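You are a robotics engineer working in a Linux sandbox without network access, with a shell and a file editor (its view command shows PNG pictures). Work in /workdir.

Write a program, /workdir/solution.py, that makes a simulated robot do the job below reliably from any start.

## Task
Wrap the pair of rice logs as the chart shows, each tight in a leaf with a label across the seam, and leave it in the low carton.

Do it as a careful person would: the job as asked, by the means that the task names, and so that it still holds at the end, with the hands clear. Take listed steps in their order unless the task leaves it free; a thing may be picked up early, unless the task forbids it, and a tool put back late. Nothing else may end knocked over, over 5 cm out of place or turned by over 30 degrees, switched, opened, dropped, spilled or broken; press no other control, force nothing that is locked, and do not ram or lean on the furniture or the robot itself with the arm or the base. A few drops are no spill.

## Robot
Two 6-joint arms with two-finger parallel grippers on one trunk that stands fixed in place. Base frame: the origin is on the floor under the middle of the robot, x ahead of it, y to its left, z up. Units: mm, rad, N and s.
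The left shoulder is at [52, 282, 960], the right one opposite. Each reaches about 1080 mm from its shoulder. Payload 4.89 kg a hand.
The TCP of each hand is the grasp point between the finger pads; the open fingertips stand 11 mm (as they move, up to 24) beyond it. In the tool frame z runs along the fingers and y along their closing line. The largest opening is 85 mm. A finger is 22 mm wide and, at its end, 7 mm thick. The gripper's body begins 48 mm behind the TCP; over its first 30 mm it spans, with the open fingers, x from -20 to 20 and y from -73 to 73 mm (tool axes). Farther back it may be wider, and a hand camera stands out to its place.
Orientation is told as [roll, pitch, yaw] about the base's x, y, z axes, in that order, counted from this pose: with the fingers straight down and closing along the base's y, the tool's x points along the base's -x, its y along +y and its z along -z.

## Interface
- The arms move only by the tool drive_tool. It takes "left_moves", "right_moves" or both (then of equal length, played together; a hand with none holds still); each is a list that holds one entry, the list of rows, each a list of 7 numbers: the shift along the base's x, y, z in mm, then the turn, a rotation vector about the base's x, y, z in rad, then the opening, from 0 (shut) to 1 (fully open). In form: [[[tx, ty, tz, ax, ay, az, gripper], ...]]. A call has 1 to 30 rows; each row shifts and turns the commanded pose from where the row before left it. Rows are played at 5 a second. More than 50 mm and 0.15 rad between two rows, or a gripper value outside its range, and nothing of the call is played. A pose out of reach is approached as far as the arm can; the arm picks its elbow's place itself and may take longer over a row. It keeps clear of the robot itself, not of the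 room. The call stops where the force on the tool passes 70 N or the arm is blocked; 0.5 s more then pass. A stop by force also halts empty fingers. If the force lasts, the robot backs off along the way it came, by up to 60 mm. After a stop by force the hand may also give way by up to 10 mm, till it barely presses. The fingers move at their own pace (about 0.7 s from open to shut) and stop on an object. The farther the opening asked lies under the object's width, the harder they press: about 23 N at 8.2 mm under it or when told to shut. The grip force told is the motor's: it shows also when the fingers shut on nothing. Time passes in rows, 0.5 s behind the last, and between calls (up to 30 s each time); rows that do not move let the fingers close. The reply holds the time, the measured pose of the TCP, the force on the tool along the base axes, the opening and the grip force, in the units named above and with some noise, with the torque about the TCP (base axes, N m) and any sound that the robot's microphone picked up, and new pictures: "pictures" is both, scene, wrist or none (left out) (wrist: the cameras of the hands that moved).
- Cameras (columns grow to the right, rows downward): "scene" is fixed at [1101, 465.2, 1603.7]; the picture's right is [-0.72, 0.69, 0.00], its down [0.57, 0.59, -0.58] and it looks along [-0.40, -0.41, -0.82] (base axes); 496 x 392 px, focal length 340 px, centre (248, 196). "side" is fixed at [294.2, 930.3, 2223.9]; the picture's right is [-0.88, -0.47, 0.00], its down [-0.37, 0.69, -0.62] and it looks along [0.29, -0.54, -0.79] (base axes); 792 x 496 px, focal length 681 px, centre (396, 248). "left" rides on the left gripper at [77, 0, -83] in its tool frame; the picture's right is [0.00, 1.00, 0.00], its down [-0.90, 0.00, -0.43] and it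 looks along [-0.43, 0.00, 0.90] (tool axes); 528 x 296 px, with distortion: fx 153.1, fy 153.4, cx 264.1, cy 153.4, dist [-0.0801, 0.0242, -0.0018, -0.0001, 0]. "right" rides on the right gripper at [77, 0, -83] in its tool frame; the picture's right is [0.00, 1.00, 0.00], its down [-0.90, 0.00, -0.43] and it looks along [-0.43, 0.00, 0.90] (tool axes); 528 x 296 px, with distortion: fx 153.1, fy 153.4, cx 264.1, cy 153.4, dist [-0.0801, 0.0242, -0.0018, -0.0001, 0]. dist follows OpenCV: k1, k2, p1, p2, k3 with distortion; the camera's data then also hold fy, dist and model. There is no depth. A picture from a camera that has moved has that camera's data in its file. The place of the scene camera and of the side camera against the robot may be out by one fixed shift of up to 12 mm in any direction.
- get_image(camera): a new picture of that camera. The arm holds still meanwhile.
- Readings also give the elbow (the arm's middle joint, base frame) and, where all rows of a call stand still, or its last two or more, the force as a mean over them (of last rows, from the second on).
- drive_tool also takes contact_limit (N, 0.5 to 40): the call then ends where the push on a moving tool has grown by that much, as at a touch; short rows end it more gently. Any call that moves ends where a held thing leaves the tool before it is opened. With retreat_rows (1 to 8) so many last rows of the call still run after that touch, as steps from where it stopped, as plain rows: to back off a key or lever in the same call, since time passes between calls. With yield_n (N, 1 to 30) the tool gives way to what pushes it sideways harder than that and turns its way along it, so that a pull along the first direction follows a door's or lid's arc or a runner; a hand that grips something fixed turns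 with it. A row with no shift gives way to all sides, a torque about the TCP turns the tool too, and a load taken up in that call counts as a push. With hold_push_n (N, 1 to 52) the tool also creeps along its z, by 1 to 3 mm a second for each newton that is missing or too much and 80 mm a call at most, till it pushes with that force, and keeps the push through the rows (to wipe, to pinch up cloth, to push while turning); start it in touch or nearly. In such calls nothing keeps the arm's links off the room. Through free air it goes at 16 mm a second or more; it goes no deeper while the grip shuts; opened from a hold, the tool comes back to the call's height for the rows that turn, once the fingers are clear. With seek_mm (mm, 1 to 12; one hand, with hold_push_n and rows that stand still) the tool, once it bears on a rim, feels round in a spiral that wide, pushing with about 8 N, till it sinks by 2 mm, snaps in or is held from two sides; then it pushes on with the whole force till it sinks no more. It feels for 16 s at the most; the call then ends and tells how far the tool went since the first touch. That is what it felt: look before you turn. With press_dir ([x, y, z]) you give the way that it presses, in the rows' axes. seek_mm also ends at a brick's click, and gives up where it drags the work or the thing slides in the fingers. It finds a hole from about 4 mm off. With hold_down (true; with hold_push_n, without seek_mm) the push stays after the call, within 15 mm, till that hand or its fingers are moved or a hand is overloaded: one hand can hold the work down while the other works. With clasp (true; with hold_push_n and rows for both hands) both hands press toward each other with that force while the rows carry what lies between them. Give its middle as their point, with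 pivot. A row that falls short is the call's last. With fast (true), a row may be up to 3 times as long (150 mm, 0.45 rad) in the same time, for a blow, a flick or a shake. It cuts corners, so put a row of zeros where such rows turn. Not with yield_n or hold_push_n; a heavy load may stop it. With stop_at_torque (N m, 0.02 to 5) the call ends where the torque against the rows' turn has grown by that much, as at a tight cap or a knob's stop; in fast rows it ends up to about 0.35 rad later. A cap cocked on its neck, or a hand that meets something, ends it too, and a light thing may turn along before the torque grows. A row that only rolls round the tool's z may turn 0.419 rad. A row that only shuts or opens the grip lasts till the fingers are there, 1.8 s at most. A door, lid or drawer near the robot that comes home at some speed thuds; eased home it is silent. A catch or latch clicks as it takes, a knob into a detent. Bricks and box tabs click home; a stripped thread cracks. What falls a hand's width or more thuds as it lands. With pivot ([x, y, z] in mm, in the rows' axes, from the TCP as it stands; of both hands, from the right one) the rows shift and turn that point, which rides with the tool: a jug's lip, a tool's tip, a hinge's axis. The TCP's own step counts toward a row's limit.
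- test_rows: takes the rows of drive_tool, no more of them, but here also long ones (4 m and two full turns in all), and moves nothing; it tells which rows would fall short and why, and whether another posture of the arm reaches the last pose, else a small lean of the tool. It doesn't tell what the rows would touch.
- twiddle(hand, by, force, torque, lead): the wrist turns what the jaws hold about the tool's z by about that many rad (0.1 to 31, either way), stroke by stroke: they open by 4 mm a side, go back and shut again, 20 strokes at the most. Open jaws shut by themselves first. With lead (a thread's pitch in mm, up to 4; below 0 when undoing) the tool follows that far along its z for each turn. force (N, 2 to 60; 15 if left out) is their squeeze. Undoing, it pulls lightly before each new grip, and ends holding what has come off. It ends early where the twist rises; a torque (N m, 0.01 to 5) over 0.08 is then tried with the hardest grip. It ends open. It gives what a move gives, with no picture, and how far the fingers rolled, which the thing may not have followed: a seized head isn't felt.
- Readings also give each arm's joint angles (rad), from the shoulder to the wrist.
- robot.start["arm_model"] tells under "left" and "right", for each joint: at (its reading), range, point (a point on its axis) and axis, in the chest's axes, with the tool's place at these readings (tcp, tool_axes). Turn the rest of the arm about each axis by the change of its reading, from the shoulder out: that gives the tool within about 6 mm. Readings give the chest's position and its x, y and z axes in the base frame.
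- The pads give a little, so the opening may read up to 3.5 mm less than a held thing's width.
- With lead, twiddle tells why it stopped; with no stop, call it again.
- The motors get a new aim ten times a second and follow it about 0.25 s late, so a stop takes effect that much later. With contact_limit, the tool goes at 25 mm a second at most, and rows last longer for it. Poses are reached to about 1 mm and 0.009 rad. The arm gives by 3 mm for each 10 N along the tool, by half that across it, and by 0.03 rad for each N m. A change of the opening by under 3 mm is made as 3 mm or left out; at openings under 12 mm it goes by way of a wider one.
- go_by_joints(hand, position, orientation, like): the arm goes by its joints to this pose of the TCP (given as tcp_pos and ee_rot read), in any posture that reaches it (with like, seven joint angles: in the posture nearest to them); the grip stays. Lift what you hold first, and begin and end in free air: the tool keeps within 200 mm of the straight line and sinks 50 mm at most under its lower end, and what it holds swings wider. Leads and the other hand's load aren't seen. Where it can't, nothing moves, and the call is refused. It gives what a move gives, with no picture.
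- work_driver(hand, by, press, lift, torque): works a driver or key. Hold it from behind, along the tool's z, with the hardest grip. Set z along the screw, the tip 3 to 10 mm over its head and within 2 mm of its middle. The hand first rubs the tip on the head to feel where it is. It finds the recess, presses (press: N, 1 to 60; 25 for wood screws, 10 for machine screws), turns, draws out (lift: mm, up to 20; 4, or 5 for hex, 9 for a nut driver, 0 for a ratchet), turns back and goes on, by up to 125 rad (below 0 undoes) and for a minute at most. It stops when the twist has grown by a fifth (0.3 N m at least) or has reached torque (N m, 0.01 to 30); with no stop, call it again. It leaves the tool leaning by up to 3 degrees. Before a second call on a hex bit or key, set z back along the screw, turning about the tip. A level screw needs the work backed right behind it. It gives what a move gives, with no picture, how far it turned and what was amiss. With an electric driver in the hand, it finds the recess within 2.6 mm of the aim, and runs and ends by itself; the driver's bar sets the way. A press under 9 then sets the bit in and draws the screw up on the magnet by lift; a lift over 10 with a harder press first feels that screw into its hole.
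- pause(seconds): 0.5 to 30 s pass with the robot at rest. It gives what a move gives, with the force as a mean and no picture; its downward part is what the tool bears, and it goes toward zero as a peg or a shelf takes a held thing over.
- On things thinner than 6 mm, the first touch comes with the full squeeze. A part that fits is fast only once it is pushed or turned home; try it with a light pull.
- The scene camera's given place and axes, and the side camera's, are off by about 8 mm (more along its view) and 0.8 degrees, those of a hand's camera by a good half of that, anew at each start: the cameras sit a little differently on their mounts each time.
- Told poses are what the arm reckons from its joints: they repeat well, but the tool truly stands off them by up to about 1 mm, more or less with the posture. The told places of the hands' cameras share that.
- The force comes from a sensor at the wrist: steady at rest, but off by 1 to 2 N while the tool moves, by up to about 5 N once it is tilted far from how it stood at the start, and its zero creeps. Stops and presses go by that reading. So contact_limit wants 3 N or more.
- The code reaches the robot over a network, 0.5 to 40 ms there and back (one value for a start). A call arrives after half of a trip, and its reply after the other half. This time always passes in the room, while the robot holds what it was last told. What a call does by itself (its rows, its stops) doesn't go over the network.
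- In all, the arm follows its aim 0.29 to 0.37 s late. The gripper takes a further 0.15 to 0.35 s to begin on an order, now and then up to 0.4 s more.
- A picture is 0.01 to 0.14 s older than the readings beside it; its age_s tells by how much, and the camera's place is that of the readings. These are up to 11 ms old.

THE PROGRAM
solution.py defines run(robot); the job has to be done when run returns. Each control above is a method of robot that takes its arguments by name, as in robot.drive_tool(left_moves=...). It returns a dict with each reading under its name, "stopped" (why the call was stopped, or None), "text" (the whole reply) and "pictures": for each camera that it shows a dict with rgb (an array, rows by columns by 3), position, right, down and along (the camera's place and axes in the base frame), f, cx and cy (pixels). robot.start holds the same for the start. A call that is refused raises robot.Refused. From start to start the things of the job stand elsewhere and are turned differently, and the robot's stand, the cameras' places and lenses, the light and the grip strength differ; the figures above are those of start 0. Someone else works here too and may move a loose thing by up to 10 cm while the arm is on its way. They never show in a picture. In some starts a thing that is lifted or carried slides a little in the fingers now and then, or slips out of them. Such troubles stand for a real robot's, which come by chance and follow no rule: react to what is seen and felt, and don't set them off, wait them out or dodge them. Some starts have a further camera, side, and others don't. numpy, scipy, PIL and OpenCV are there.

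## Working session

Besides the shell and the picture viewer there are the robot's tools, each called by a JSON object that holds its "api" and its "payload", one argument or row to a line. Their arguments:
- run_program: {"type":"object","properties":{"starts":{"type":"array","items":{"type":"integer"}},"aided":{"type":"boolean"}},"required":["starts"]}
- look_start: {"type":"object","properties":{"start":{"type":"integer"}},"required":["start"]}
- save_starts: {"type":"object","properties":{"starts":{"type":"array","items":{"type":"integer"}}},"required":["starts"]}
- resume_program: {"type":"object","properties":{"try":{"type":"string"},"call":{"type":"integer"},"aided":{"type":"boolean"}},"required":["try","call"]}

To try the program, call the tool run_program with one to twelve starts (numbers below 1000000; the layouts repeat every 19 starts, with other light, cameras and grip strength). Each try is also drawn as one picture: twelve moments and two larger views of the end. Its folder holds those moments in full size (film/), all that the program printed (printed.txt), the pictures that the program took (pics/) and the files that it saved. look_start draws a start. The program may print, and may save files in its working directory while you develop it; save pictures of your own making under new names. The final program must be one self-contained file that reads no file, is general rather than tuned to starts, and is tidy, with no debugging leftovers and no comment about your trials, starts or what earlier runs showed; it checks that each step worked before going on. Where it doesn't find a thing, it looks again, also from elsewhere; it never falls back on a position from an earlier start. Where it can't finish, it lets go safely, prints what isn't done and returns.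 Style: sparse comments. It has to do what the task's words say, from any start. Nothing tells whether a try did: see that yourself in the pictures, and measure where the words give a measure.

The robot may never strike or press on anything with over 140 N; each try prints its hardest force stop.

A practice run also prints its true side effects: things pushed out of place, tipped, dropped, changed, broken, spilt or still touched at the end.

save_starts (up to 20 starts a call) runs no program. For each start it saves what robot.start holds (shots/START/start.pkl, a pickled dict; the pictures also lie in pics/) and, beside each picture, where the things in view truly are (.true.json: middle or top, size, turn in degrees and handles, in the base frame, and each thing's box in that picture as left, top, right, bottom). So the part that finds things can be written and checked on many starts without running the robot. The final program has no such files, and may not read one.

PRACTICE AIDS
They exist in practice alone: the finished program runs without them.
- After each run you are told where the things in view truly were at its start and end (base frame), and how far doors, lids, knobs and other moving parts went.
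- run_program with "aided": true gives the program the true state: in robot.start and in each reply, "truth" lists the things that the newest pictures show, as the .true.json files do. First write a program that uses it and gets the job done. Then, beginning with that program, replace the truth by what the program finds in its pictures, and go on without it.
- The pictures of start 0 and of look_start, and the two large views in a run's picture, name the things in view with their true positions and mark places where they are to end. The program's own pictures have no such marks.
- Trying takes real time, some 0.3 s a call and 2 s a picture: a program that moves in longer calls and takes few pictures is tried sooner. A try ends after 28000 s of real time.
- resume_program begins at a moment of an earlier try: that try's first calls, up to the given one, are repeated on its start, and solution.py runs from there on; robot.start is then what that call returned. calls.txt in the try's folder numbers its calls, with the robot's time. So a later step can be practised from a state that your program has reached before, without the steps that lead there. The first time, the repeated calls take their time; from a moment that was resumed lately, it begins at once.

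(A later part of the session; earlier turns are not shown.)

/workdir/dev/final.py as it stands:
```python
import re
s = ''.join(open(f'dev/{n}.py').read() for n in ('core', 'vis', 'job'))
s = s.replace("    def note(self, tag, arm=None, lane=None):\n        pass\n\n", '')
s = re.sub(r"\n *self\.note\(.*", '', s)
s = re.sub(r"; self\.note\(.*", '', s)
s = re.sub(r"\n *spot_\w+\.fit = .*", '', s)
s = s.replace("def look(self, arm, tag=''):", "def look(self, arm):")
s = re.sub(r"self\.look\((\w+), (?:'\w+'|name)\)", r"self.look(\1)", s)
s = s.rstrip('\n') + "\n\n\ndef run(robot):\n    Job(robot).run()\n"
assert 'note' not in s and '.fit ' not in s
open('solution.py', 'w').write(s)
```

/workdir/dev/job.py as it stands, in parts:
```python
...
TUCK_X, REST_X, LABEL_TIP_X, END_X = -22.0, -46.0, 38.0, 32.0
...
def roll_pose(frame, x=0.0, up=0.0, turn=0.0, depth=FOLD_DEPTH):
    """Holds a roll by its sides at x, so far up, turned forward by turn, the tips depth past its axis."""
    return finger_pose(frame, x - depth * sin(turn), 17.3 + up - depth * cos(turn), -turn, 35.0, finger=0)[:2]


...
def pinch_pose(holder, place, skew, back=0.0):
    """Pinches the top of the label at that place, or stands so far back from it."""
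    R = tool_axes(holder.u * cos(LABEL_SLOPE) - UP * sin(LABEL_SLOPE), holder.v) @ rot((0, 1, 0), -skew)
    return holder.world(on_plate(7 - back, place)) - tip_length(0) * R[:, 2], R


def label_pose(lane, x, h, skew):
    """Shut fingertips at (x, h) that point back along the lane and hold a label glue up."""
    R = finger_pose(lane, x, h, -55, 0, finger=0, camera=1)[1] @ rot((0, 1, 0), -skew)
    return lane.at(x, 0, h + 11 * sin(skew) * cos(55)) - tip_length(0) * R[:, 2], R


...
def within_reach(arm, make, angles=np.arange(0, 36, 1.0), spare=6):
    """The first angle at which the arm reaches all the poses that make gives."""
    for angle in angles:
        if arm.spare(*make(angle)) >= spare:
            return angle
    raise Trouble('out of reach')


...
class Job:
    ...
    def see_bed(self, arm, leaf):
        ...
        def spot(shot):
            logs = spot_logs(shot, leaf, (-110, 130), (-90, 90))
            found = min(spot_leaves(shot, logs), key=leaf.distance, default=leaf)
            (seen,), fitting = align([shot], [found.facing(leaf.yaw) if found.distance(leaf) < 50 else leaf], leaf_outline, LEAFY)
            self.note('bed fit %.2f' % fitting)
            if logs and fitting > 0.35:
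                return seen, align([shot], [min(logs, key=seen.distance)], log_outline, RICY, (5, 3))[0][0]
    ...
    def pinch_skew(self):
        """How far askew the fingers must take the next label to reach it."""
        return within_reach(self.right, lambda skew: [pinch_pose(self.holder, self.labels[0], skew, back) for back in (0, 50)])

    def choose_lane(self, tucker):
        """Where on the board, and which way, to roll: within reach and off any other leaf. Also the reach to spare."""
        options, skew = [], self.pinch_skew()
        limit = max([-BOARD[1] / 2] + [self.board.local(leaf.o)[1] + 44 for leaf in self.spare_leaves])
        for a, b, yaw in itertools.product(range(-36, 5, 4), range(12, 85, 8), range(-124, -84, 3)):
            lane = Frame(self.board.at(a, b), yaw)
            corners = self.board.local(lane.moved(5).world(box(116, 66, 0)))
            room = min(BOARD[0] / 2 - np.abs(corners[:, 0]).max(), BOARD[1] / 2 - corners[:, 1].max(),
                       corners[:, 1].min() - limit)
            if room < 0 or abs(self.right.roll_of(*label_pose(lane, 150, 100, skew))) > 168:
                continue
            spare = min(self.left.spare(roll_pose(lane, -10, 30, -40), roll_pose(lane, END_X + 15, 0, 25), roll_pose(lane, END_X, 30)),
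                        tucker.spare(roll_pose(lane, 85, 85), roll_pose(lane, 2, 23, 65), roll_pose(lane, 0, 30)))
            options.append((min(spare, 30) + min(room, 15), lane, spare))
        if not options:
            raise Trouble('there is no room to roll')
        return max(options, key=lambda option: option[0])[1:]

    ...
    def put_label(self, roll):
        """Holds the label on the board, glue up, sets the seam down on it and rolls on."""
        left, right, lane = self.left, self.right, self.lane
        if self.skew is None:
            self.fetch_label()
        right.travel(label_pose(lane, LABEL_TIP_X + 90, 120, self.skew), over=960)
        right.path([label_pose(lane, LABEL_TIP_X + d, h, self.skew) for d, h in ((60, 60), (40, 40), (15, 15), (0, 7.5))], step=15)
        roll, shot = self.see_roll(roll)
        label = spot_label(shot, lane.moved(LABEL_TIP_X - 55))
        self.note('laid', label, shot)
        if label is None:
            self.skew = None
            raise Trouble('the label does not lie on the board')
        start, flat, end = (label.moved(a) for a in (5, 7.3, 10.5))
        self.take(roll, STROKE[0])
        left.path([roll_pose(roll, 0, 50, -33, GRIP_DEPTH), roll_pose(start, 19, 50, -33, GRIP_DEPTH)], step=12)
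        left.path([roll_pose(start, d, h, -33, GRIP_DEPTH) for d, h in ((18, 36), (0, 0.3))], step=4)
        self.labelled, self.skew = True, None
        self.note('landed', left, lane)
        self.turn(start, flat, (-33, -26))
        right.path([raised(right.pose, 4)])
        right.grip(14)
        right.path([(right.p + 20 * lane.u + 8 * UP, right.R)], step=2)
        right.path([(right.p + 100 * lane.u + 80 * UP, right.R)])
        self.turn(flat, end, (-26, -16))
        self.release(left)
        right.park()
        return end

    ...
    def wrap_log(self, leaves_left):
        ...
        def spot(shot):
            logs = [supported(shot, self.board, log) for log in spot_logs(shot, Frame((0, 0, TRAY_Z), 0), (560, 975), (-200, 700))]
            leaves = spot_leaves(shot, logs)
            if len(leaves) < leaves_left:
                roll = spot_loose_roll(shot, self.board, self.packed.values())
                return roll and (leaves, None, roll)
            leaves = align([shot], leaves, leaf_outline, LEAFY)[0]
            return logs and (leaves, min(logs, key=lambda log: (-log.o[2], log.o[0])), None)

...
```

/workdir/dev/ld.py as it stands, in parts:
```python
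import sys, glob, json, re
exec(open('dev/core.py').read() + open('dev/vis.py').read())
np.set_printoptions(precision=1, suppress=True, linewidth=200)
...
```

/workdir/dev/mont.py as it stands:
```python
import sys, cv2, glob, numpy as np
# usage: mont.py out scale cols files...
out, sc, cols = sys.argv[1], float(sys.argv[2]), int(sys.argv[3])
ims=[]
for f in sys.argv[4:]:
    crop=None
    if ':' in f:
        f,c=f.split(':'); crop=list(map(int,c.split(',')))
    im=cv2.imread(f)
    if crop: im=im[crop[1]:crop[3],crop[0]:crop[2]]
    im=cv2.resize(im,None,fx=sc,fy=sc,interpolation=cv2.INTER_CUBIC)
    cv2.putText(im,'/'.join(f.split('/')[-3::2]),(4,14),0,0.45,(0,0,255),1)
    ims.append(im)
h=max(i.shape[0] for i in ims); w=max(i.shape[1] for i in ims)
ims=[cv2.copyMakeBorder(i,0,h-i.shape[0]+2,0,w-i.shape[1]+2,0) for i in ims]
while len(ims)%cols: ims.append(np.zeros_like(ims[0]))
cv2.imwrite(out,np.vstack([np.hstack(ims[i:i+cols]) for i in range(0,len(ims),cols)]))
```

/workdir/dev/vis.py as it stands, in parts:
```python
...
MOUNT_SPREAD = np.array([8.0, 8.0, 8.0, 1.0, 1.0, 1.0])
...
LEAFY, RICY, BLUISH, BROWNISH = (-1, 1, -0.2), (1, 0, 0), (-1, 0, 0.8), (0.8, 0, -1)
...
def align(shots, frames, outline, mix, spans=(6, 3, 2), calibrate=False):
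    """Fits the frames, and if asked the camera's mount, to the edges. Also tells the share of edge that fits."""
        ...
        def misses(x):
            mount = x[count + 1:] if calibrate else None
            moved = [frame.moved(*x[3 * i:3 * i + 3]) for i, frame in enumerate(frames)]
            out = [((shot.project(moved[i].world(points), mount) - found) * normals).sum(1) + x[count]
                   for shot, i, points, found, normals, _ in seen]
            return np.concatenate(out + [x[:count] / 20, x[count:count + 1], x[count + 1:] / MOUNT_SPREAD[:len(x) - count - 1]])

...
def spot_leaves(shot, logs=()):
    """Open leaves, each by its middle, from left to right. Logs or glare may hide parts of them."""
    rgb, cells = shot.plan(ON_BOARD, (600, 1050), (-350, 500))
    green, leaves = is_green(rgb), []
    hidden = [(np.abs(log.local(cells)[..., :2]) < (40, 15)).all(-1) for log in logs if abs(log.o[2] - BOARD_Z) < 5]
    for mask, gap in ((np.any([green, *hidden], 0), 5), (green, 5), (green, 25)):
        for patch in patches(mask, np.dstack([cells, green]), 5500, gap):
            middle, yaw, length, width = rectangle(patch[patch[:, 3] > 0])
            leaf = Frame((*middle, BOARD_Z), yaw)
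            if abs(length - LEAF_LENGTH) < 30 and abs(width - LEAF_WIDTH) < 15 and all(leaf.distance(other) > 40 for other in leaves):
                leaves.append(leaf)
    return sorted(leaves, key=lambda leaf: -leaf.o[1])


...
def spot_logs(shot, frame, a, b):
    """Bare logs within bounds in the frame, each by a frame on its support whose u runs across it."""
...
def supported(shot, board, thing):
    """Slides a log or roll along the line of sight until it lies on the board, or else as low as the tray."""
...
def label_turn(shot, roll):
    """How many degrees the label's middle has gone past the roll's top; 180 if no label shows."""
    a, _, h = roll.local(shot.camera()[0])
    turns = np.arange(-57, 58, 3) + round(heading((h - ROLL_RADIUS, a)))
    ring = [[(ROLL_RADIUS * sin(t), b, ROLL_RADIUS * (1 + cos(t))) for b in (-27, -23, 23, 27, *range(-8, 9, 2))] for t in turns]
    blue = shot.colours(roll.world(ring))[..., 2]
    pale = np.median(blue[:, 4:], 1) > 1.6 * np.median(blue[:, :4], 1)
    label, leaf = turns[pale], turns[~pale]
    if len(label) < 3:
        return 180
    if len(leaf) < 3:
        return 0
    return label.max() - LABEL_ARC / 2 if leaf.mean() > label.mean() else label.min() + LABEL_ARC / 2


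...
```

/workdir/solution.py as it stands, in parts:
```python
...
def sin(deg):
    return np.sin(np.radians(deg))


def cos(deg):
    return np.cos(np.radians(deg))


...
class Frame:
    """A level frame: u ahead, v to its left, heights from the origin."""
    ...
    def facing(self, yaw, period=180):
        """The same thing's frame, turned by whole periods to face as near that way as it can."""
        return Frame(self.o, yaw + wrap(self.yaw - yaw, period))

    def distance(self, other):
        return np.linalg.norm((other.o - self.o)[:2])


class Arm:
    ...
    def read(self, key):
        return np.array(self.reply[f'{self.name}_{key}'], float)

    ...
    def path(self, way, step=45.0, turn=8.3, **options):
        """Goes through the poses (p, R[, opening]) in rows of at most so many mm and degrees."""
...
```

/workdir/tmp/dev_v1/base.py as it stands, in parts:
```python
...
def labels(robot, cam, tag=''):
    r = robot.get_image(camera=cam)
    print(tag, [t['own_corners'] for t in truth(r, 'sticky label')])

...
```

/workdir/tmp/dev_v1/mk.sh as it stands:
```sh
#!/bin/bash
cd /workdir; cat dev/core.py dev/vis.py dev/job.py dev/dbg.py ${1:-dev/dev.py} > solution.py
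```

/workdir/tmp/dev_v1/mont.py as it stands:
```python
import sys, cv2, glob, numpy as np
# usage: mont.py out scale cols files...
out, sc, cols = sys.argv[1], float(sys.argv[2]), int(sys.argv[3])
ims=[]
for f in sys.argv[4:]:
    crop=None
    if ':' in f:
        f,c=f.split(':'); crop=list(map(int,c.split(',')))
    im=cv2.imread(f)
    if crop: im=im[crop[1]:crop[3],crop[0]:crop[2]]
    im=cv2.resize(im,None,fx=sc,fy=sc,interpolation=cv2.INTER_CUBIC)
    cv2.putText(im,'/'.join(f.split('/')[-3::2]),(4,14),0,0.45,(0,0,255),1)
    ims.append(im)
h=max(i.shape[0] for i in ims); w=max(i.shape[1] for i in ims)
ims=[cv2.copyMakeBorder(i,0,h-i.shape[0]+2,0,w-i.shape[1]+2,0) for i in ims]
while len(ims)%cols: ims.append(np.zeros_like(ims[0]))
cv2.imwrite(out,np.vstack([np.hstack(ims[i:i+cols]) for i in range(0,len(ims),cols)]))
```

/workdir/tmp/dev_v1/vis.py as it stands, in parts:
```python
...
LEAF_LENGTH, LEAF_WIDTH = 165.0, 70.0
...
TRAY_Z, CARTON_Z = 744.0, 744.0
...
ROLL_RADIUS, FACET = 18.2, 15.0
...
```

```bash
cd /workdir && python3 - <<'E'
def edit(p, pairs):
    s=open(p).read()
    for a,b in pairs:
        assert s.count(a)==1,(s.count(a),a)
        s=s.replace(a,b)
    open(p,'w').write(s)
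edit('dev/vis.py',[
("            return np.concatenate(out + [x[:count] / 20, x[count:count + 1], x[count + 1:] / MOUNT_SPREAD[:len(x) - count - 1]])",
 "            priors = [x[:count] / 20, x[count:count + 1], x[count + 1:] / MOUNT_SPREAD[:len(x) - count - 1]]\n            return np.concatenate(out + priors)"),
("            if abs(length - LEAF_LENGTH) < 30 and abs(width - LEAF_WIDTH) < 15 and all(leaf.distance(other) > 40 for other in leaves):",
 "            whole = abs(length - LEAF_LENGTH) < 30 and abs(width - LEAF_WIDTH) < 15\n            if whole and all(leaf.distance(other) > 40 for other in leaves):"),
("    ring = [[(ROLL_RADIUS * sin(t), b, ROLL_RADIUS * (1 + cos(t))) for b in (-27, -23, 23, 27, *range(-8, 9, 2))] for t in turns]",
 "    across = (-27, -23, 23, 27, *range(-8, 9, 2))\n    ring = [[(ROLL_RADIUS * sin(t), b, ROLL_RADIUS * (1 + cos(t))) for b in across] for t in turns]"),
])
edit('dev/job.py',[
("            (seen,), fitting = align([shot], [found.facing(leaf.yaw) if found.distance(leaf) < 50 else leaf], leaf_outline, LEAFY)",
 "            guess = found.facing(leaf.yaw) if found.distance(leaf) < 50 else leaf\n            (seen,), fitting = align([shot], [guess], leaf_outline, LEAFY)"),
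("        return within_reach(self.right, lambda skew: [pinch_pose(self.holder, self.labels[0], skew, back) for back in (0, 50)])",
 "        place = self.labels[0]\n        return within_reach(self.right, lambda skew: [pinch_pose(self.holder, place, skew, back) for back in (0, 50)])"),
("""            spare = min(self.left.spare(roll_pose(lane, -10, 30, -40), roll_pose(lane, END_X + 15, 0, 25), roll_pose(lane, END_X, 30)),
                        tucker.spare(roll_pose(lane, 85, 85), roll_pose(lane, 2, 23, 65), roll_pose(lane, 0, 30)))
""","""            winding = [roll_pose(lane, *where) for where in ((-10, 30, -40), (END_X + 15, 0, 25), (END_X, 30))]
            tucking = [roll_pose(lane, *where) for where in ((85, 85), (2, 23, 65), (0, 30))]
            spare = min(self.left.spare(*winding), tucker.spare(*tucking))
"""),
("        right.path([label_pose(lane, LABEL_TIP_X + d, h, self.skew) for d, h in ((60, 60), (40, 40), (15, 15), (0, 7.5))], step=15)",
 "        way = (60, 60), (40, 40), (15, 15), (0, 7.5)\n        right.path([label_pose(lane, LABEL_TIP_X + d, h, self.skew) for d, h in way], step=15)"),
("            logs = [supported(shot, self.board, log) for log in spot_logs(shot, Frame((0, 0, TRAY_Z), 0), (560, 975), (-200, 700))]",
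 "            logs = spot_logs(shot, Frame((0, 0, TRAY_Z), 0), (560, 975), (-200, 700))\n            logs = [supported(shot, self.board, log) for log in logs]"),
])
E
python3 dev/dry2.py 1 10 2>&1 | cut -c1-200; python3 dev/final.py && python3 -m py_compile solution.py && cp solution.py tmp/final_a.py && grep -nE "open\(|print\(|#" solution.py | cut -c1-170
```

```text
1 t411 238 (0, 'right', ['lift_fold', 'roll_up', 'wrap_log']) (154, 'right', ['grip', 'put_label', 'make_roll']) 
     spare [(-13, 'left'), (-5, 'right')]; spare [(-64, 'left'), (0, 'right')]; Both rolls are wrapped, labelled and in the carton.;
10 t386 228 (0, 'left', ['travel', 'find', 'inspect']) (154, 'right', ['grip', 'put_label', 'make_roll']) 
     spare [(10, 'left'), (-133, 'right')]; spare [(10, 'left'), (-80, 'right')]; Both rolls are wrapped, labelled and in the carton.;
18:# Arm geometry, mm.
22:# Heights and sizes of the things, mm, and angles, degrees.
31:# Where the hands first look, over the table's left and right halves.
202:            # A loss that the grip force does not bear out is no reason to stop.
265:# ---------------------------------------------------------------- seeing
269:# How far a hand camera may sit off its told place, mm and degrees.
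272:# Linear mixes of red, green and blue that fall off at a thing's edge.
677:# ---------------------------------------------------------------- poses
685:# The front fingertip's way over the log: ahead of its axis, above the board, the hand's tilt, the opening.
689:# Places along the lane in which a roll is wound, mm.
748:# ---------------------------------------------------------------- the job
767:        self.skew = None  # of the label in the right hand, if there is one
770:    # Looking
852:    # The log on its leaf
923:    # Rolling up
1008:        # The log lies where it was set down rather than in the middle of its still wide loop.
1040:            print('A stroke failed:', trouble)
1063:    # The label
1122:    # The carton
1181:    # The whole
1249:                print('Trying again:', trouble)
1257:            print('Both rolls are wrapped, labelled and in the carton.')
1259:            print(f'Not done: {2 - len(self.packed)} of the two rolls not wrapped, labelled and packed, since {trouble}.')
```

{"api": "run_program", "payload": {
  "starts": [361,362,363,364,367,368,371,373,375,376,378,379]
}}

```text
start 361: the program ran to its end; ended at 512 s after 303 calls; force stops 0; side effects: none; picture: runs/055_start361/film.png
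truly, at the start (base frame, mm): low carton top [732.0, -216.0, 744.0], turned -65.0 degrees; long banana leaf middle [794.0, 118.0, 765.0], its own corners [[879.0, 146.0, 765.0], [714.0, 159.0, 765.0], [709.0, 89.0, 765.0], [874.0, 77.0, 765.0]], 100% lying open; long banana leaf middle [785.0, -2.0, 765.0], its own corners [[870.0, 27.0, 765.0], [705.0, 39.0, 765.0], [700.0, -30.0, 765.0], [865.0, -43.0, 765.0]], 100% lying open; sticky rice log middle [785.0, 368.0, 760.0], turned 2.0 degrees; sticky rice log middle [855.0, 371.0, 760.0], turned 2.0 degrees; sticky label middle [892.0, -253.0, 834.0], its own corners [[871.0, -263.0, 858.0], [896.0, -276.0, 858.0], [913.0, -243.0, 809.0], [888.0, -230.0, 809.0]], 73% lying open; sticky label middle [941.0, -277.0, 834.0], its own corners [[920.0, -288.0, 858.0], [945.0, -300.0, 858.0], [961.0, -267.0, 809.0], [936.0, -254.0, 809.0]], 70% lying open; small blue tray middle [820.0, 370.0, 745.0], turned -88.0 degrees; low carton middle [732.0, -216.0, 760.0], turned -65.0 degrees; wrapping board middle [817.0, 56.0, 752.0], turned -94.0 degrees; wrapping chart middle [1075.0, 243.0, 873.0], turned -90.0 degrees
truly, at the end (base frame, mm): low carton top [732.0, -216.0, 744.0], turned -65.0 degrees; long banana leaf middle [745.0, -244.0, 761.0], its own corners [[782.0, -231.0, 780.0], [776.0, -231.0, 745.0], [714.0, -263.0, 746.0], [719.0, -261.0, 781.0]], 27% lying open; long banana leaf middle [720.0, -194.0, 765.0], its own corners [[747.0, -164.0, 779.0], [757.0, -191.0, 759.0], [695.0, -223.0, 757.0], [683.0, -194.0, 776.0]], 26% lying open; sticky rice log middle [743.0, -240.0, 761.0], turned -63.0 degrees; sticky rice log middle [718.0, -193.0, 761.0], turned -12.0 degrees; sticky label middle [743.0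, -242.0, 772.0], its own corners [[748.0, -217.0, 764.0], [723.0, -230.0, 762.0], [738.0, -265.0, 759.0], [763.0, -252.0, 759.0]], 71% lying open; sticky label middle [718.0, -188.0, 771.0], its own corners [[725.0, -170.0, 753.0], [700.0, -183.0, 753.0], [715.0, -214.0, 768.0], [740.0, -202.0, 769.0]], 69% lying open; small blue tray middle [820.0, 370.0, 745.0], turned -88.0 degrees; low carton middle [732.0, -216.0, 760.0], turned -65.0 degrees
Trying again: stopped in row 2 (left hand): the force on the tool changed by as much as was asked; the commanded pose now lies on the row's line, as far along as the tool got
Both rolls are wrapped, labelled and in the carton.

start 362: the program ran to its end; ended at 560 s after 318 calls; force stops 0; side effects: none; picture: runs/055_start362/film.png
truly, at the start (base frame, mm): low carton top [727.0, -326.0, 744.0], turned -90.0 degrees; long banana leaf middle [846.0, -6.0, 765.0], its own corners [[932.0, 20.0, 765.0], [768.0, 38.0, 765.0], [760.0, -31.0, 765.0], [924.0, -49.0, 765.0]], 100% lying open; long banana leaf middle [833.0, -125.0, 765.0], its own corners [[919.0, -99.0, 765.0], [755.0, -81.0, 765.0], [747.0, -151.0, 765.0], [911.0, -169.0, 765.0]], 100% lying open; sticky rice log middle [768.0, 198.0, 760.0], turned -8.0 degrees; sticky rice log middle [837.0, 188.0, 760.0], turned -8.0 degrees; sticky label middle [908.0, -400.0, 834.0], its own corners [[887.0, -411.0, 858.0], [913.0, -423.0, 858.0], [929.0, -390.0, 809.0], [903.0, -378.0, 809.0]], 70% lying open; sticky label middle [957.0, -423.0, 834.0], its own corners [[936.0, -434.0, 858.0], [962.0, -446.0, 858.0], [977.0, -412.0, 809.0], [952.0, -401.0, 809.0]], 69% lying open; small blue tray middle [803.0, 193.0, 745.0], turned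 -98.0 degrees; low carton middle [727.0, -326.0, 760.0], turned -90.0 degrees; wrapping board middle [867.0, -68.0, 752.0], turned -96.0 degrees
truly, at the end (base frame, mm): low carton top [727.0, -326.0, 744.0], turned -90.0 degrees; long banana leaf middle [728.0, -358.0, 763.0], its own corners [[768.0, -357.0, 783.0], [761.0, -366.0, 748.0], [691.0, -371.0, 746.0], [699.0, -353.0, 781.0]], 29% lying open; long banana leaf middle [727.0, -303.0, 763.0], its own corners [[767.0, -301.0, 784.0], [758.0, -312.0, 748.0], [688.0, -312.0, 749.0], [697.0, -295.0, 781.0]], 27% lying open; sticky rice log middle [730.0, -353.0, 761.0], turned -90.0 degrees; sticky rice log middle [731.0, -299.0, 761.0], turned -91.0 degrees; sticky label middle [726.0, -354.0, 772.0], its own corners [[742.0, -334.0, 762.0], [714.0, -335.0, 760.0], [711.0, -373.0, 761.0], [739.0, -372.0, 760.0]], 72% lying open; sticky label middle [725.0, -298.0, 772.0], its own corners [[741.0, -280.0, 759.0], [713.0, -281.0, 757.0], [709.0, -317.0, 764.0], [737.0, -318.0, 762.0]], 71% lying open; low carton middle [727.0, -326.0, 760.0], turned -90.0 degrees; small blue tray middle [803.0, 194.0, 745.0], turned -98.0 degrees; label holder middle [962.0, -350.0, 791.0], turned -25.0 degrees
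Trying again: the fold is slack, or the log has turned in it
A stroke failed: stopped in row 7 (left hand): the held thing left the tool; the commanded pose is now the measured one
Both rolls are wrapped, labelled and in the carton.

start 363: the program ran to its end; ended at 565 s after 322 calls; force stops 0; side effects: none; picture: runs/055_start363/film.png
truly, at the start (base frame, mm): low carton top [735.0, -309.0, 744.0], turned -106.0 degrees; long banana leaf middle [815.0, 48.0, 765.0], its own corners [[898.0, 83.0, 765.0], [733.0, 82.0, 765.0], [733.0, 13.0, 765.0], [898.0, 13.0, 765.0]], 100% lying open; long banana leaf middle [816.0, -72.0, 765.0], its own corners [[898.0, -37.0, 765.0], [733.0, -37.0, 765.0], [733.0, -107.0, 765.0], [898.0, -107.0, 765.0]], 100% lying open; sticky rice log middle [812.0, 266.0, 760.0], turned -18.0 degrees; sticky rice log middle [878.0, 244.0, 760.0], turned -18.0 degrees; sticky label middle [990.0, -290.0, 834.0], its own corners [[974.0, -307.0, 858.0], [1002.0, -309.0, 858.0], [1005.0, -272.0, 809.0], [977.0, -270.0, 809.0]], 71% lying open; sticky label middle [1044.0, -293.0, 834.0], its own corners [[1028.0, -311.0, 858.0], [1056.0, -313.0, 858.0], [1059.0, -276.0, 809.0], [1031.0, -274.0, 809.0]], 71% lying open; low carton middle [735.0, -309.0, 760.0], turned -106.0 degrees
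truly, at the end (base frame, mm): low carton top [735.0, -307.0, 744.0], turned -107.0 degrees; long banana leaf middle [726.0, -336.0, 763.0], its own corners [[766.0, -347.0, 781.0], [754.0, -354.0, 748.0], [686.0, -336.0, 749.0], [701.0, -321.0, 781.0]], 28% lying open; long banana leaf middle [740.0, -283.0, 763.0], its own corners [[776.0, -293.0, 784.0], [767.0, -302.0, 747.0], [700.0, -283.0, 748.0], [710.0, -270.0, 781.0]], 28% lying open; sticky rice log middle [724.0, -331.0, 761.0], turned -106.0 degrees; sticky rice log middle [740.0, -278.0, 761.0], turned -107.0 degrees; sticky label middle [729.0, -329.0, 771.0], its own corners [[748.0, -318.0, 755.0], [721.0, -312.0, 753.0], [707.0, -345.0, 768.0], [734.0, -353.0, 766.0]], 71% lying open; sticky label middle [740.0, -276.0, 772.0], its own corners [[759.0, -265.0, 757.0], [732.0, -257.0, 755.0], [719.0, -292.0, 765.0], [746.0, -300.0, 765.0]], 71% lying open; low carton middle [735.0, -307.0, 760.0], turned -107.0 degrees; small blue tray middle [845.0, 255.0, 745.0], turned -108.0 degrees
Trying again: the label is not up
Both rolls are wrapped, labelled and in the carton.

start 364: the program ran to its end; ended at 998 s after 625 calls; force stops 0; side effects: none; picture: runs/055_start364/film.png
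truly, at the start (base frame, mm): low carton top [723.0, -159.0, 744.0], turned -96.0 degrees; long banana leaf middle [809.0, 235.0, 765.0], its own corners [[897.0, 253.0, 765.0], [736.0, 287.0, 765.0], [721.0, 218.0, 765.0], [883.0, 184.0, 765.0]], 100% lying open; long banana leaf middle [785.0, 118.0, 765.0], its own corners [[873.0, 135.0, 765.0], [711.0, 169.0, 765.0], [697.0, 101.0, 765.0], [858.0, 67.0, 765.0]], 100% lying open; sticky rice log middle [831.0, 481.0, 760.0], turned -24.0 degrees; sticky rice log middle [895.0, 453.0, 760.0], turned -24.0 degrees; sticky label middle [938.0, -149.0, 834.0], its own corners [[922.0, -167.0, 858.0], [950.0, -170.0, 858.0], [954.0, -133.0, 809.0], [926.0, -130.0, 809.0]], 69% lying open; sticky label middle [992.0, -155.0, 834.0], its own corners [[976.0, -173.0, 858.0], [1004.0, -176.0, 858.0], [1008.0, -139.0, 809.0], [980.0, -136.0, 809.0]], 69% lying open; low carton middle [723.0, -159.0, 760.0], turned -96.0 degrees; small blue tray middle [863.0, 467.0, 745.0], turned -114.0 degrees; wrapping board middle [824.0, 171.0, 752.0], turned -102.0 degrees
truly, at the end (base frame, mm): low carton top [723.0, -159.0, 744.0], turned -96.0 degrees; long banana leaf middle [718.0, -189.0, 762.0], its own corners [[753.0, -201.0, 781.0], [751.0, -195.0, 745.0], [682.0, -188.0, 746.0], [683.0, -192.0, 778.0]], 27% lying open; long banana leaf middle [815.0, 237.0, 768.0], its own corners [[901.0, 224.0, 765.0], [784.0, 296.0, 791.0], [743.0, 240.0, 789.0], [864.0, 165.0, 766.0]], 92% lying open; sticky rice log middle [719.0, -185.0, 761.0], turned -97.0 degrees; sticky rice log middle [855.0, 223.0, 782.0], turned -36.0 degrees; sticky label middle [719.0, -186.0, 773.0], its own corners [[736.0, -167.0, 763.0],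 [708.0, -164.0, 762.0], [703.0, -204.0, 761.0], [731.0, -206.0, 761.0]], 73% lying open; sticky label middle [992.0, -155.0, 834.0], its own corners [[976.0, -173.0, 858.0], [1004.0, -176.0, 858.0], [1008.0, -139.0, 809.0], [980.0, -136.0, 809.0]], 69% lying open; small blue tray middle [863.0, 469.0, 745.0], turned -113.0 degrees; low carton middle [723.0, -159.0, 760.0], turned -96.0 degrees; wrapping board middle [824.0, 171.0, 752.0], turned -102.0 degrees
Trying again: the leaf has come open
Trying again: the log does not stay in its place on the leaf
Trying again: the log does not stay in its place on the leaf
Trying again: the log does not stay in its place on the leaf
Trying again: the log does not stay in its place on the leaf
Trying again: the log does not stay in its place on the leaf
Trying again: the log does not stay in its place on the leaf
Trying again: the log does not stay in its place on the leaf
Not done: 1 of the two rolls not wrapped, labelled and packed, since the log does not stay in its place on the leaf.

start 367: the program ran to its end; ended at 507 s after 282 calls; force stops 0; side effects: none; picture: runs/055_start367/film.png
truly, at the start (base frame, mm): low carton top [799.0, -318.0, 744.0], turned -72.0 degrees; long banana leaf middle [813.0, 70.0, 765.0], its own corners [[899.0, 96.0, 765.0], [735.0, 114.0, 765.0], [727.0, 44.0, 765.0], [891.0, 26.0, 765.0]], 100% lying open; long banana leaf middle [800.0, -49.0, 765.0], its own corners [[886.0, -24.0, 765.0], [722.0, -5.0, 765.0], [714.0, -75.0, 765.0], [878.0, -93.0, 765.0]], 100% lying open; sticky rice log middle [736.0, 302.0, 760.0], turned 10.0 degrees; sticky rice log middle [805.0, 315.0, 760.0], turned 10.0 degrees; sticky label middle [1008.0, -241.0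, 834.0], its own corners [[987.0, -252.0, 858.0], [1012.0, -264.0, 858.0], [1029.0, -230.0, 809.0], [1003.0, -218.0, 809.0]], 72% lying open; sticky label middle [1057.0, -264.0, 834.0], its own corners [[1036.0, -275.0, 858.0], [1061.0, -288.0, 858.0], [1077.0, -254.0, 809.0], [1052.0, -242.0, 809.0]], 71% lying open; low carton middle [799.0, -318.0, 760.0], turned -72.0 degrees; small blue tray middle [770.0, 308.0, 745.0], turned -80.0 degrees
truly, at the end (base frame, mm): low carton top [799.0, -318.0, 744.0], turned -72.0 degrees; long banana leaf middle [808.0, -348.0, 762.0], its own corners [[845.0, -333.0, 781.0], [840.0, -345.0, 746.0], [775.0, -370.0, 748.0], [777.0, -351.0, 780.0]], 28% lying open; long banana leaf middle [792.0, -296.0, 763.0], its own corners [[829.0, -283.0, 783.0], [825.0, -294.0, 747.0], [759.0, -317.0, 748.0], [761.0, -301.0, 781.0]], 27% lying open; sticky rice log middle [808.0, -344.0, 761.0], turned -73.0 degrees; sticky rice log middle [792.0, -292.0, 761.0], turned -73.0 degrees; sticky label middle [805.0, -342.0, 771.0], its own corners [[813.0, -322.0, 755.0], [787.0, -332.0, 755.0], [799.0, -367.0, 765.0], [826.0, -358.0, 765.0]], 72% lying open; sticky label middle [790.0, -291.0, 772.0], its own corners [[799.0, -270.0, 758.0], [773.0, -280.0, 757.0], [782.0, -315.0, 765.0], [809.0, -307.0, 763.0]], 71% lying open; small blue tray middle [770.0, 309.0, 745.0], turned -80.0 degrees; low carton middle [799.0, -318.0, 760.0], turned -72.0 degrees
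Both rolls are wrapped, labelled and in the carton.

start 368: the program ran to its end; ended at 513 s after 297 calls; force stops 0; side effects: none; picture: runs/055_start368/film.png
truly, at the start (base frame, mm): low carton top [764.0, -216.0, 744.0], turned -103.0 degrees; long banana leaf middle [805.0, 192.0, 765.0], its own corners [[892.0, 216.0, 765.0], [728.0, 237.0, 765.0], [719.0, 168.0, 765.0], [883.0, 146.0, 765.0]], 100% lying open; long banana leaf middle [790.0, 73.0, 765.0], its own corners [[876.0, 97.0, 765.0], [713.0, 118.0, 765.0], [703.0, 49.0, 765.0], [867.0, 27.0, 765.0]], 100% lying open; sticky rice log middle [735.0, 381.0, 760.0], turned 18.0 degrees; sticky rice log middle [802.0, 402.0, 760.0], turned 18.0 degrees; sticky label middle [891.0, -197.0, 834.0], its own corners [[868.0, -202.0, 858.0], [888.0, -220.0, 858.0], [913.0, -193.0, 809.0], [893.0, -174.0, 809.0]], 71% lying open; sticky label middle [931.0, -233.0, 834.0], its own corners [[908.0, -238.0, 858.0], [928.0, -257.0, 858.0], [953.0, -229.0, 809.0], [933.0, -210.0, 809.0]], 73% lying open; small blue tray middle [769.0, 391.0, 745.0], turned -72.0 degrees; wrapping board middle [825.0, 129.0, 752.0], turned -97.0 degrees; low carton middle [764.0, -216.0, 760.0], turned -103.0 degrees
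truly, at the end (base frame, mm): low carton top [764.0, -216.0, 744.0], turned -103.0 degrees; long banana leaf middle [757.0, -247.0, 762.0], its own corners [[792.0, -260.0, 780.0], [788.0, -254.0, 745.0], [720.0, -242.0, 745.0], [725.0, -242.0, 781.0]], 27% lying open; long banana leaf middle [768.0, -194.0, 762.0], its own corners [[804.0, -206.0, 782.0], [800.0, -202.0, 745.0], [731.0, -188.0, 745.0], [737.0, -188.0, 782.0]], 26% lying open; sticky rice log middle [759.0, -243.0, 762.0], turned -103.0 degrees; sticky rice log middle [771.0, -190.0, 762.0], turned -103.0 degrees; sticky label middle [757.0, -244.0, 772.0], its own corners [[776.0, -227.0, 764.0], [749.0, -221.0, 763.0], [738.0, -258.0, 758.0], [766.0, -264.0, 757.0]], 72% lying open; sticky label middle [767.0, -192.0, 772.0], its own corners [[787.0, -175.0, 767.0], [760.0, -169.0, 766.0], [749.0, -204.0, 756.0], [777.0, -210.0, 755.0]], 68% lying open; small blue tray middle [768.0, 392.0, 745.0], turned -72.0 degrees; low carton middle [764.0, -216.0, 760.0], turned -103.0 degrees; wrapping board middle [825.0, 129.0, 752.0], turned -97.0 degrees
Trying again: stopped in row 5 (left hand): the held thing left the tool; the commanded pose is now the measured one
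Both rolls are wrapped, labelled and in the carton.

start 371: the program ran to its end; ended at 477 s after 264 calls; force stops 0; side effects: none; picture: runs/055_start371/film.png
truly, at the start (base frame, mm): low carton top [764.0, -139.0, 744.0], turned -90.0 degrees; long banana leaf middle [836.0, 236.0, 765.0], its own corners [[913.0, 282.0, 765.0], [749.0, 261.0, 765.0], [758.0, 191.0, 765.0], [922.0, 212.0, 765.0]], 100% lying open; long banana leaf middle [851.0, 117.0, 765.0], its own corners [[928.0, 162.0, 765.0], [765.0, 142.0, 765.0], [774.0, 72.0, 765.0], [937.0, 93.0, 765.0]], 100% lying open; sticky rice log middle [773.0, 450.0, 760.0], turned 9.0 degrees; sticky rice log middle [843.0, 460.0, 760.0], turned 9.0 degrees; sticky label middle [919.0, -151.0, 834.0], its own corners [[902.0, -167.0, 858.0], [929.0, -173.0, 858.0], [936.0, -136.0, 809.0], [909.0, -131.0, 809.0]], 69% lying open; sticky label middle [972.0, -162.0, 834.0], its own corners [[955.0, -178.0, 858.0], [982.0, -183.0, 858.0], [989.0, -146.0, 809.0], [962.0, -141.0, 809.0]], 71% lying open; low carton middle [764.0, -139.0, 760.0], turned -90.0 degrees
truly, at the end (base frame, mm): low carton top [764.0, -139.0, 744.0], turned -90.0 degrees; long banana leaf middle [763.0, -168.0, 765.0], its own corners [[803.0, -155.0, 778.0], [795.0, -184.0, 756.0], [725.0, -183.0, 758.0], [733.0, -151.0, 775.0]], 28% lying open; long banana leaf middle [764.0, -114.0, 763.0], its own corners [[803.0, -114.0, 782.0], [797.0, -119.0, 745.0], [727.0, -121.0, 747.0], [733.0, -112.0, 783.0]], 27% lying open; sticky rice log middle [761.0, -166.0, 761.0], turned -79.0 degrees; sticky rice log middle [762.0, -111.0, 761.0], turned -90.0 degrees; sticky label middle [763.0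, -160.0, 770.0], its own corners [[778.0, -150.0, 750.0], [750.0, -151.0, 749.0], [748.0, -184.0, 774.0], [776.0, -184.0, 773.0]], 69% lying open; sticky label middle [763.0, -111.0, 772.0], its own corners [[778.0, -92.0, 761.0], [750.0, -93.0, 760.0], [748.0, -129.0, 761.0], [776.0, -129.0, 759.0]], 71% lying open; small blue tray middle [808.0, 456.0, 745.0], turned -81.0 degrees; low carton middle [764.0, -139.0, 760.0], turned -90.0 degrees; wrapping board middle [871.0, 180.0, 752.0], turned -83.0 degrees
Both rolls are wrapped, labelled and in the carton.

start 373: the program ran to its end; ended at 516 s after 293 calls; force stops 0; side effects: none; picture: runs/055_start373/film.png
truly, at the start (base frame, mm): low carton top [743.0, -251.0, 744.0], turned -64.0 degrees; long banana leaf middle [794.0, 76.0, 765.0], its own corners [[868.0, 127.0, 765.0], [706.0, 94.0, 765.0], [720.0, 25.0, 765.0], [882.0, 58.0, 765.0]], 100% lying open; long banana leaf middle [818.0, -41.0, 765.0], its own corners [[892.0, 9.0, 765.0], [730.0, -24.0, 765.0], [745.0, -92.0, 765.0], [906.0, -59.0, 765.0]], 100% lying open; sticky rice log middle [711.0, 286.0, 760.0], turned 14.0 degrees; sticky rice log middle [779.0, 303.0, 760.0], turned 14.0 degrees; sticky label middle [910.0, -309.0, 834.0], its own corners [[889.0, -321.0, 858.0], [915.0, -332.0, 858.0], [930.0, -298.0, 809.0], [904.0, -287.0, 809.0]], 70% lying open; sticky label middle [959.0, -330.0, 834.0], its own corners [[939.0, -342.0, 858.0], [965.0, -353.0, 858.0], [979.0, -319.0, 809.0], [954.0, -308.0, 809.0]], 71% lying open; small blue tray middle [745.0, 295.0, 745.0], turned -76.0 degrees; low carton middle [743.0, -251.0, 760.0], turned -64.0 degrees; wrapping board middle [833.0, 23.0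, 752.0], turned -78.0 degrees
truly, at the end (base frame, mm): low carton top [743.0, -251.0, 744.0], turned -64.0 degrees; long banana leaf middle [755.0, -280.0, 763.0], its own corners [[791.0, -259.0, 782.0], [786.0, -274.0, 747.0], [725.0, -308.0, 749.0], [726.0, -285.0, 781.0]], 28% lying open; long banana leaf middle [733.0, -230.0, 762.0], its own corners [[768.0, -216.0, 782.0], [762.0, -217.0, 745.0], [702.0, -252.0, 745.0], [706.0, -248.0, 782.0]], 28% lying open; sticky rice log middle [753.0, -276.0, 761.0], turned -64.0 degrees; sticky rice log middle [729.0, -228.0, 761.0], turned -64.0 degrees; sticky label middle [752.0, -276.0, 772.0], its own corners [[759.0, -252.0, 759.0], [734.0, -265.0, 756.0], [747.0, -301.0, 764.0], [772.0, -288.0, 762.0]], 71% lying open; sticky label middle [730.0, -227.0, 773.0], its own corners [[734.0, -203.0, 762.0], [710.0, -216.0, 761.0], [726.0, -250.0, 761.0], [751.0, -237.0, 761.0]], 72% lying open; small blue tray middle [745.0, 295.0, 745.0], turned -76.0 degrees; low carton middle [743.0, -251.0, 760.0], turned -64.0 degrees
Both rolls are wrapped, labelled and in the carton.

start 375: the program ran to its end; ended at 513 s after 296 calls; force stops 0; side effects: none; picture: runs/055_start375/film.png
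truly, at the start (base frame, mm): low carton top [736.0, -224.0, 744.0], turned -89.0 degrees; long banana leaf middle [785.0, 99.0, 765.0], its own corners [[858.0, 151.0, 765.0], [697.0, 116.0, 765.0], [712.0, 48.0, 765.0], [873.0, 83.0, 765.0]], 100% lying open; long banana leaf middle [810.0, -18.0, 765.0], its own corners [[884.0, 34.0, 765.0], [722.0, -1.0, 765.0], [737.0, -69.0, 765.0], [898.0, -35.0, 765.0]], 100% lying open; sticky rice log middle [702.0, 295.0, 760.0], turned -1.0 degrees; sticky rice log middle [772.0, 293.0, 760.0], turned -1.0 degrees; sticky label middle [886.0, -259.0, 834.0], its own corners [[865.0, -268.0, 858.0], [889.0, -282.0, 858.0], [907.0, -249.0, 809.0], [883.0, -236.0, 809.0]], 71% lying open; sticky label middle [933.0, -285.0, 834.0], its own corners [[912.0, -295.0, 858.0], [936.0, -308.0, 858.0], [954.0, -276.0, 809.0], [930.0, -262.0, 809.0]], 71% lying open; low carton middle [736.0, -224.0, 760.0], turned -89.0 degrees; small blue tray middle [737.0, 294.0, 745.0], turned -91.0 degrees; wrapping board middle [825.0, 47.0, 752.0], turned -78.0 degrees; label holder middle [943.0, -212.0, 791.0], turned -29.0 degrees
truly, at the end (base frame, mm): low carton top [736.0, -224.0, 744.0], turned -89.0 degrees; long banana leaf middle [738.0, -255.0, 762.0], its own corners [[778.0, -258.0, 781.0], [768.0, -256.0, 745.0], [699.0, -263.0, 746.0], [709.0, -255.0, 782.0]], 27% lying open; long banana leaf middle [735.0, -201.0, 763.0], its own corners [[773.0, -200.0, 783.0], [766.0, -202.0, 745.0], [696.0, -208.0, 746.0], [703.0, -199.0, 782.0]], 26% lying open; sticky rice log middle [737.0, -251.0, 761.0], turned -88.0 degrees; sticky rice log middle [734.0, -197.0, 762.0], turned -90.0 degrees; sticky label middle [737.0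, -254.0, 772.0], its own corners [[753.0, -232.0, 766.0], [725.0, -232.0, 764.0], [721.0, -270.0, 758.0], [749.0, -269.0, 755.0]], 70% lying open; sticky label middle [733.0, -198.0, 772.0], its own corners [[747.0, -179.0, 763.0], [719.0, -179.0, 761.0], [718.0, -216.0, 760.0], [746.0, -215.0, 759.0]], 67% lying open; small blue tray middle [737.0, 295.0, 745.0], turned -91.0 degrees; low carton middle [736.0, -224.0, 760.0], turned -89.0 degrees
Both rolls are wrapped, labelled and in the carton.

start 376: the program ran to its end; ended at 511 s after 285 calls; force stops 0; side effects: none; picture: runs/055_start376/film.png
truly, at the start (base frame, mm): low carton top [761.0, -61.0, 744.0], turned -87.0 degrees; long banana leaf middle [809.0, 287.0, 765.0], its own corners [[889.0, 327.0, 765.0], [724.0, 318.0, 765.0], [728.0, 248.0, 765.0], [893.0, 257.0, 765.0]], 100% lying open; long banana leaf middle [815.0, 167.0, 765.0], its own corners [[895.0, 207.0, 765.0], [731.0, 198.0, 765.0], [734.0, 128.0, 765.0], [899.0, 137.0, 765.0]], 100% lying open; sticky rice log middle [750.0, 493.0, 760.0], turned 2.0 degrees; sticky rice log middle [820.0, 495.0, 760.0], turned 2.0 degrees; sticky label middle [886.0, -100.0, 834.0], its own corners [[863.0, -108.0, 858.0], [886.0, -124.0, 858.0], [908.0, -93.0, 809.0], [885.0, -77.0, 809.0]], 73% lying open; sticky label middle [930.0, -131.0, 834.0], its own corners [[908.0, -138.0, 858.0], [931.0, -154.0, 858.0], [952.0, -124.0, 809.0], [929.0, -108.0, 809.0]], 73% lying open; low carton middle [761.0, -61.0, 760.0], turned -87.0 degrees
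truly, at the end (base frame, mm): low carton top [761.0, -61.0, 744.0], turned -87.0 degrees; long banana leaf middle [762.0, -92.0, 762.0], its own corners [[800.0, -90.0, 781.0], [796.0, -94.0, 745.0], [726.0, -100.0, 746.0], [731.0, -91.0, 783.0]], 27% lying open; long banana leaf middle [759.0, -39.0, 763.0], its own corners [[793.0, -37.0, 784.0], [794.0, -48.0, 748.0], [725.0, -49.0, 748.0], [724.0, -40.0, 782.0]], 27% lying open; sticky rice log middle [762.0, -88.0, 761.0], turned -85.0 degrees; sticky rice log middle [760.0, -35.0, 761.0], turned -87.0 degrees; sticky label middle [762.0, -88.0, 772.0], its own corners [[775.0, -68.0, 761.0], [748.0, -71.0, 760.0], [748.0, -108.0, 761.0], [776.0, -106.0, 760.0]], 72% lying open; sticky label middle [759.0, -34.0, 773.0], its own corners [[772.0, -15.0, 761.0], [744.0, -16.0, 760.0], [745.0, -55.0, 763.0], [773.0, -55.0, 763.0]], 75% lying open; small blue tray middle [785.0, 494.0, 745.0], turned -88.0 degrees; wrapping board middle [839.0, 229.0, 752.0], turned -87.0 degrees
Both rolls are wrapped, labelled and in the carton.

start 378: the program ran to its end; ended at 487 s after 284 calls; force stops 0; side effects: none; picture: runs/055_start378/film.png
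truly, at the start (base frame, mm): low carton top [806.0, -210.0, 744.0], turned -85.0 degrees; long banana leaf middle [795.0, 139.0, 765.0], its own corners [[877.0, 176.0, 765.0], [712.0, 173.0, 765.0], [713.0, 103.0, 765.0], [878.0, 106.0, 765.0]], 100% lying open; long banana leaf middle [797.0, 20.0, 765.0], its own corners [[879.0, 56.0, 765.0], [714.0, 53.0, 765.0], [716.0, -17.0, 765.0], [881.0, -14.0, 765.0]], 100% lying open; sticky rice log middle [850.0, 381.0, 760.0], turned -2.0 degrees; sticky rice log middle [920.0, 379.0, 760.0], turned -2.0 degrees; sticky label middle [994.0, -167.0, 834.0], its own corners [[972.0, -174.0, 858.0], [994.0, -191.0, 858.0], [1016.0, -161.0, 809.0], [994.0, -144.0, 809.0]], 72% lying open; sticky label middle [1037.0, -199.0, 834.0], its own corners [[1015.0, -206.0, 858.0], [1037.0, -223.0, 858.0], [1060.0, -193.0, 809.0], [1037.0, -176.0, 809.0]], 72% lying open; low carton middle [806.0, -210.0, 760.0], turned -85.0 degrees; wrapping board middle [824.0, 80.0, 752.0], turned -89.0 degrees; small blue tray middle [885.0, 380.0, 745.0], turned -92.0 degrees
truly, at the end (base frame, mm): low carton top [806.0, -210.0, 744.0], turned -85.0 degrees; long banana leaf middle [807.0, -238.0, 766.0], its own corners [[849.0, -218.0, 777.0], [840.0, -253.0, 766.0], [771.0, -260.0, 764.0], [779.0, -222.0, 766.0]], 28% lying open; long banana leaf middle [797.0, 147.0, 771.0], its own corners [[868.0, 179.0, 765.0], [777.0, 181.0, 782.0], [768.0, 113.0, 779.0], [865.0, 109.0, 766.0]], 75% lying open; sticky rice log middle [805.0, -238.0, 761.0], turned 36.0 degrees; sticky rice log middle [827.0, 146.0, 782.0], turned -11.0 degrees; sticky label middle [805.0, -232.0, 771.0], its own corners [[822.0, -219.0, 752.0], [795.0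, -225.0, 749.0], [790.0, -256.0, 774.0], [818.0, -254.0, 771.0]], 67% lying open; sticky label middle [1037.0, -199.0, 834.0], its own corners [[1015.0, -206.0, 858.0], [1037.0, -223.0, 858.0], [1060.0, -193.0, 809.0], [1037.0, -176.0, 809.0]], 72% lying open; small blue tray middle [885.0, 381.0, 745.0], turned -92.0 degrees; low carton middle [806.0, -210.0, 760.0], turned -85.0 degrees
Trying again: the leaf has come open
Trying again: the fold is slack, or the log has turned in it
Trying again: the leaf has come open
Trying again: the leaf has come open
Trying again: the leaf has come open
Trying again: the leaf has come open
Trying again: the leaf has come open
Trying again: the leaf has come open
Not done: 1 of the two rolls not wrapped, labelled and packed, since the leaf has come open.

start 379: the program ran to its end; ended at 500 s after 279 calls; force stops 0; side effects: none; picture: runs/055_start379/film.png
truly, at the start (base frame, mm): low carton top [756.0, -277.0, 744.0], turned -128.0 degrees; long banana leaf middle [796.0, 113.0, 765.0], its own corners [[879.0, 147.0, 765.0], [714.0, 149.0, 765.0], [713.0, 79.0, 765.0], [878.0, 77.0, 765.0]], 100% lying open; long banana leaf middle [795.0, -7.0, 765.0], its own corners [[878.0, 27.0, 765.0], [713.0, 29.0, 765.0], [712.0, -41.0, 765.0], [877.0, -43.0, 765.0]], 100% lying open; sticky rice log middle [808.0, 342.0, 760.0], turned 3.0 degrees; sticky rice log middle [878.0, 345.0, 760.0], turned 3.0 degrees; sticky label middle [922.0, -238.0, 834.0], its own corners [[903.0, -252.0, 858.0], [930.0, -261.0, 858.0], [941.0, -225.0, 809.0], [915.0, -217.0, 809.0]], 70% lying open; sticky label middle [974.0, -255.0, 834.0], its own corners [[955.0, -269.0, 858.0], [981.0, -277.0, 858.0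], [993.0, -242.0, 809.0], [966.0, -233.0, 809.0]], 71% lying open; small blue tray middle [843.0, 343.0, 745.0], turned -87.0 degrees; wrapping board middle [823.0, 53.0, 752.0], turned -91.0 degrees; low carton middle [756.0, -277.0, 760.0], turned -128.0 degrees
truly, at the end (base frame, mm): low carton top [756.0, -277.0, 744.0], turned -128.0 degrees; long banana leaf middle [735.0, -301.0, 762.0], its own corners [[763.0, -326.0, 783.0], [758.0, -325.0, 745.0], [702.0, -283.0, 745.0], [710.0, -281.0, 783.0]], 27% lying open; long banana leaf middle [767.0, -258.0, 763.0], its own corners [[794.0, -288.0, 783.0], [786.0, -286.0, 747.0], [733.0, -241.0, 747.0], [744.0, -239.0, 784.0]], 28% lying open; sticky rice log middle [735.0, -296.0, 761.0], turned -127.0 degrees; sticky rice log middle [768.0, -253.0, 761.0], turned -127.0 degrees; sticky label middle [738.0, -298.0, 773.0], its own corners [[761.0, -293.0, 760.0], [739.0, -275.0, 759.0], [714.0, -303.0, 763.0], [736.0, -321.0, 762.0]], 72% lying open; sticky label middle [769.0, -255.0, 773.0], its own corners [[795.0, -250.0, 764.0], [773.0, -233.0, 760.0], [745.0, -260.0, 763.0], [766.0, -278.0, 761.0]], 75% lying open; low carton middle [756.0, -277.0, 760.0], turned -128.0 degrees; small blue tray middle [843.0, 344.0, 745.0], turned -87.0 degrees
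Both rolls are wrapped, labelled and in the carton.
```

```bash
cd /workdir; for s in 364 378; do echo $s; grep get_image runs/055_start$s/calls.txt | awk '$2>250{printf "%s@%.0f ", $1, $2}' | cut -c1-420; echo; ls runs/055_start$s/pics/*.png | sed 's/.*\///; s/.png//; s/_left/l/; s/_right/r/' | sort -n | tail -n +32 | head -32 | tr '\n' ' '; echo;  grep -c get_image runs/055_start$s/calls.txt; ls runs/055_start$s/pics/*.png | wc -l; done
```

```text
364
144@261 152@273 160@286 168@298 176@312 184@325 190@334 196@343 198@346 200@349 211@364 219@384 228@410 236@423 242@429 249@444 256@455 263@466 270@478 277@489 284@500 290@505 297@516 304@528 311@539 318@550 325@561 332@572 338@578 345@589 352@600 359@611 366@622 373@633 380@644 386@649 393@660 400@671 407@682 414@693 421@704 428@714 434@720 441@730 448@741 455@752 462@762 469@774 476@784 482@790 489@800 496@811 503@

193l 202l 211l 219l 226l 232l 235l 237l 248l 257l 267l 276l 282l 290l 297l 305l 312l 319l 327l 333l 340l 348l 355l 363l 370l 377l 384l 391l 398l 406l 413l 420l 
95
99
378
145@253 148@258 150@261 161@278 169@299 178@324 186@339 192@345 200@362 207@373 214@384 222@403 229@413 231@417 237@424 239@428 245@435 247@438 253@443 255@445 261@450 263@455 269@462 271@466 277@474 279@478 

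175r 178l 181l 193l 202l 213l 221l 228l 237l 244l 252l 261l 268l 270l 277l 279l 285l 287l 293l 295l 302l 304l 310l 312l 319l 321l 
53
57
```

```bash
cd /workdir && A=runs/055_start364/pics; B=runs/055_start378/pics; C=130,30,400,260; python3 dev/mont.py tmp/m.png 1.3 4 $A/248_left.png:$C $A/257_left.png:$C $A/267_left.png:$C $A/276_left.png:$C $A/290_left.png:$C $A/420_left.png:$C $B/193_left.png:$C $B/202_left.png:$C $B/213_left.png:$C $B/221_left.png:$C $B/252_left.png:$C $B/261_left.png:$C $B/268_left.png:$C $B/270_left.png:$C $B/319_left.png:$C $B/321_left.png:$C
```

```text
(no output)
```

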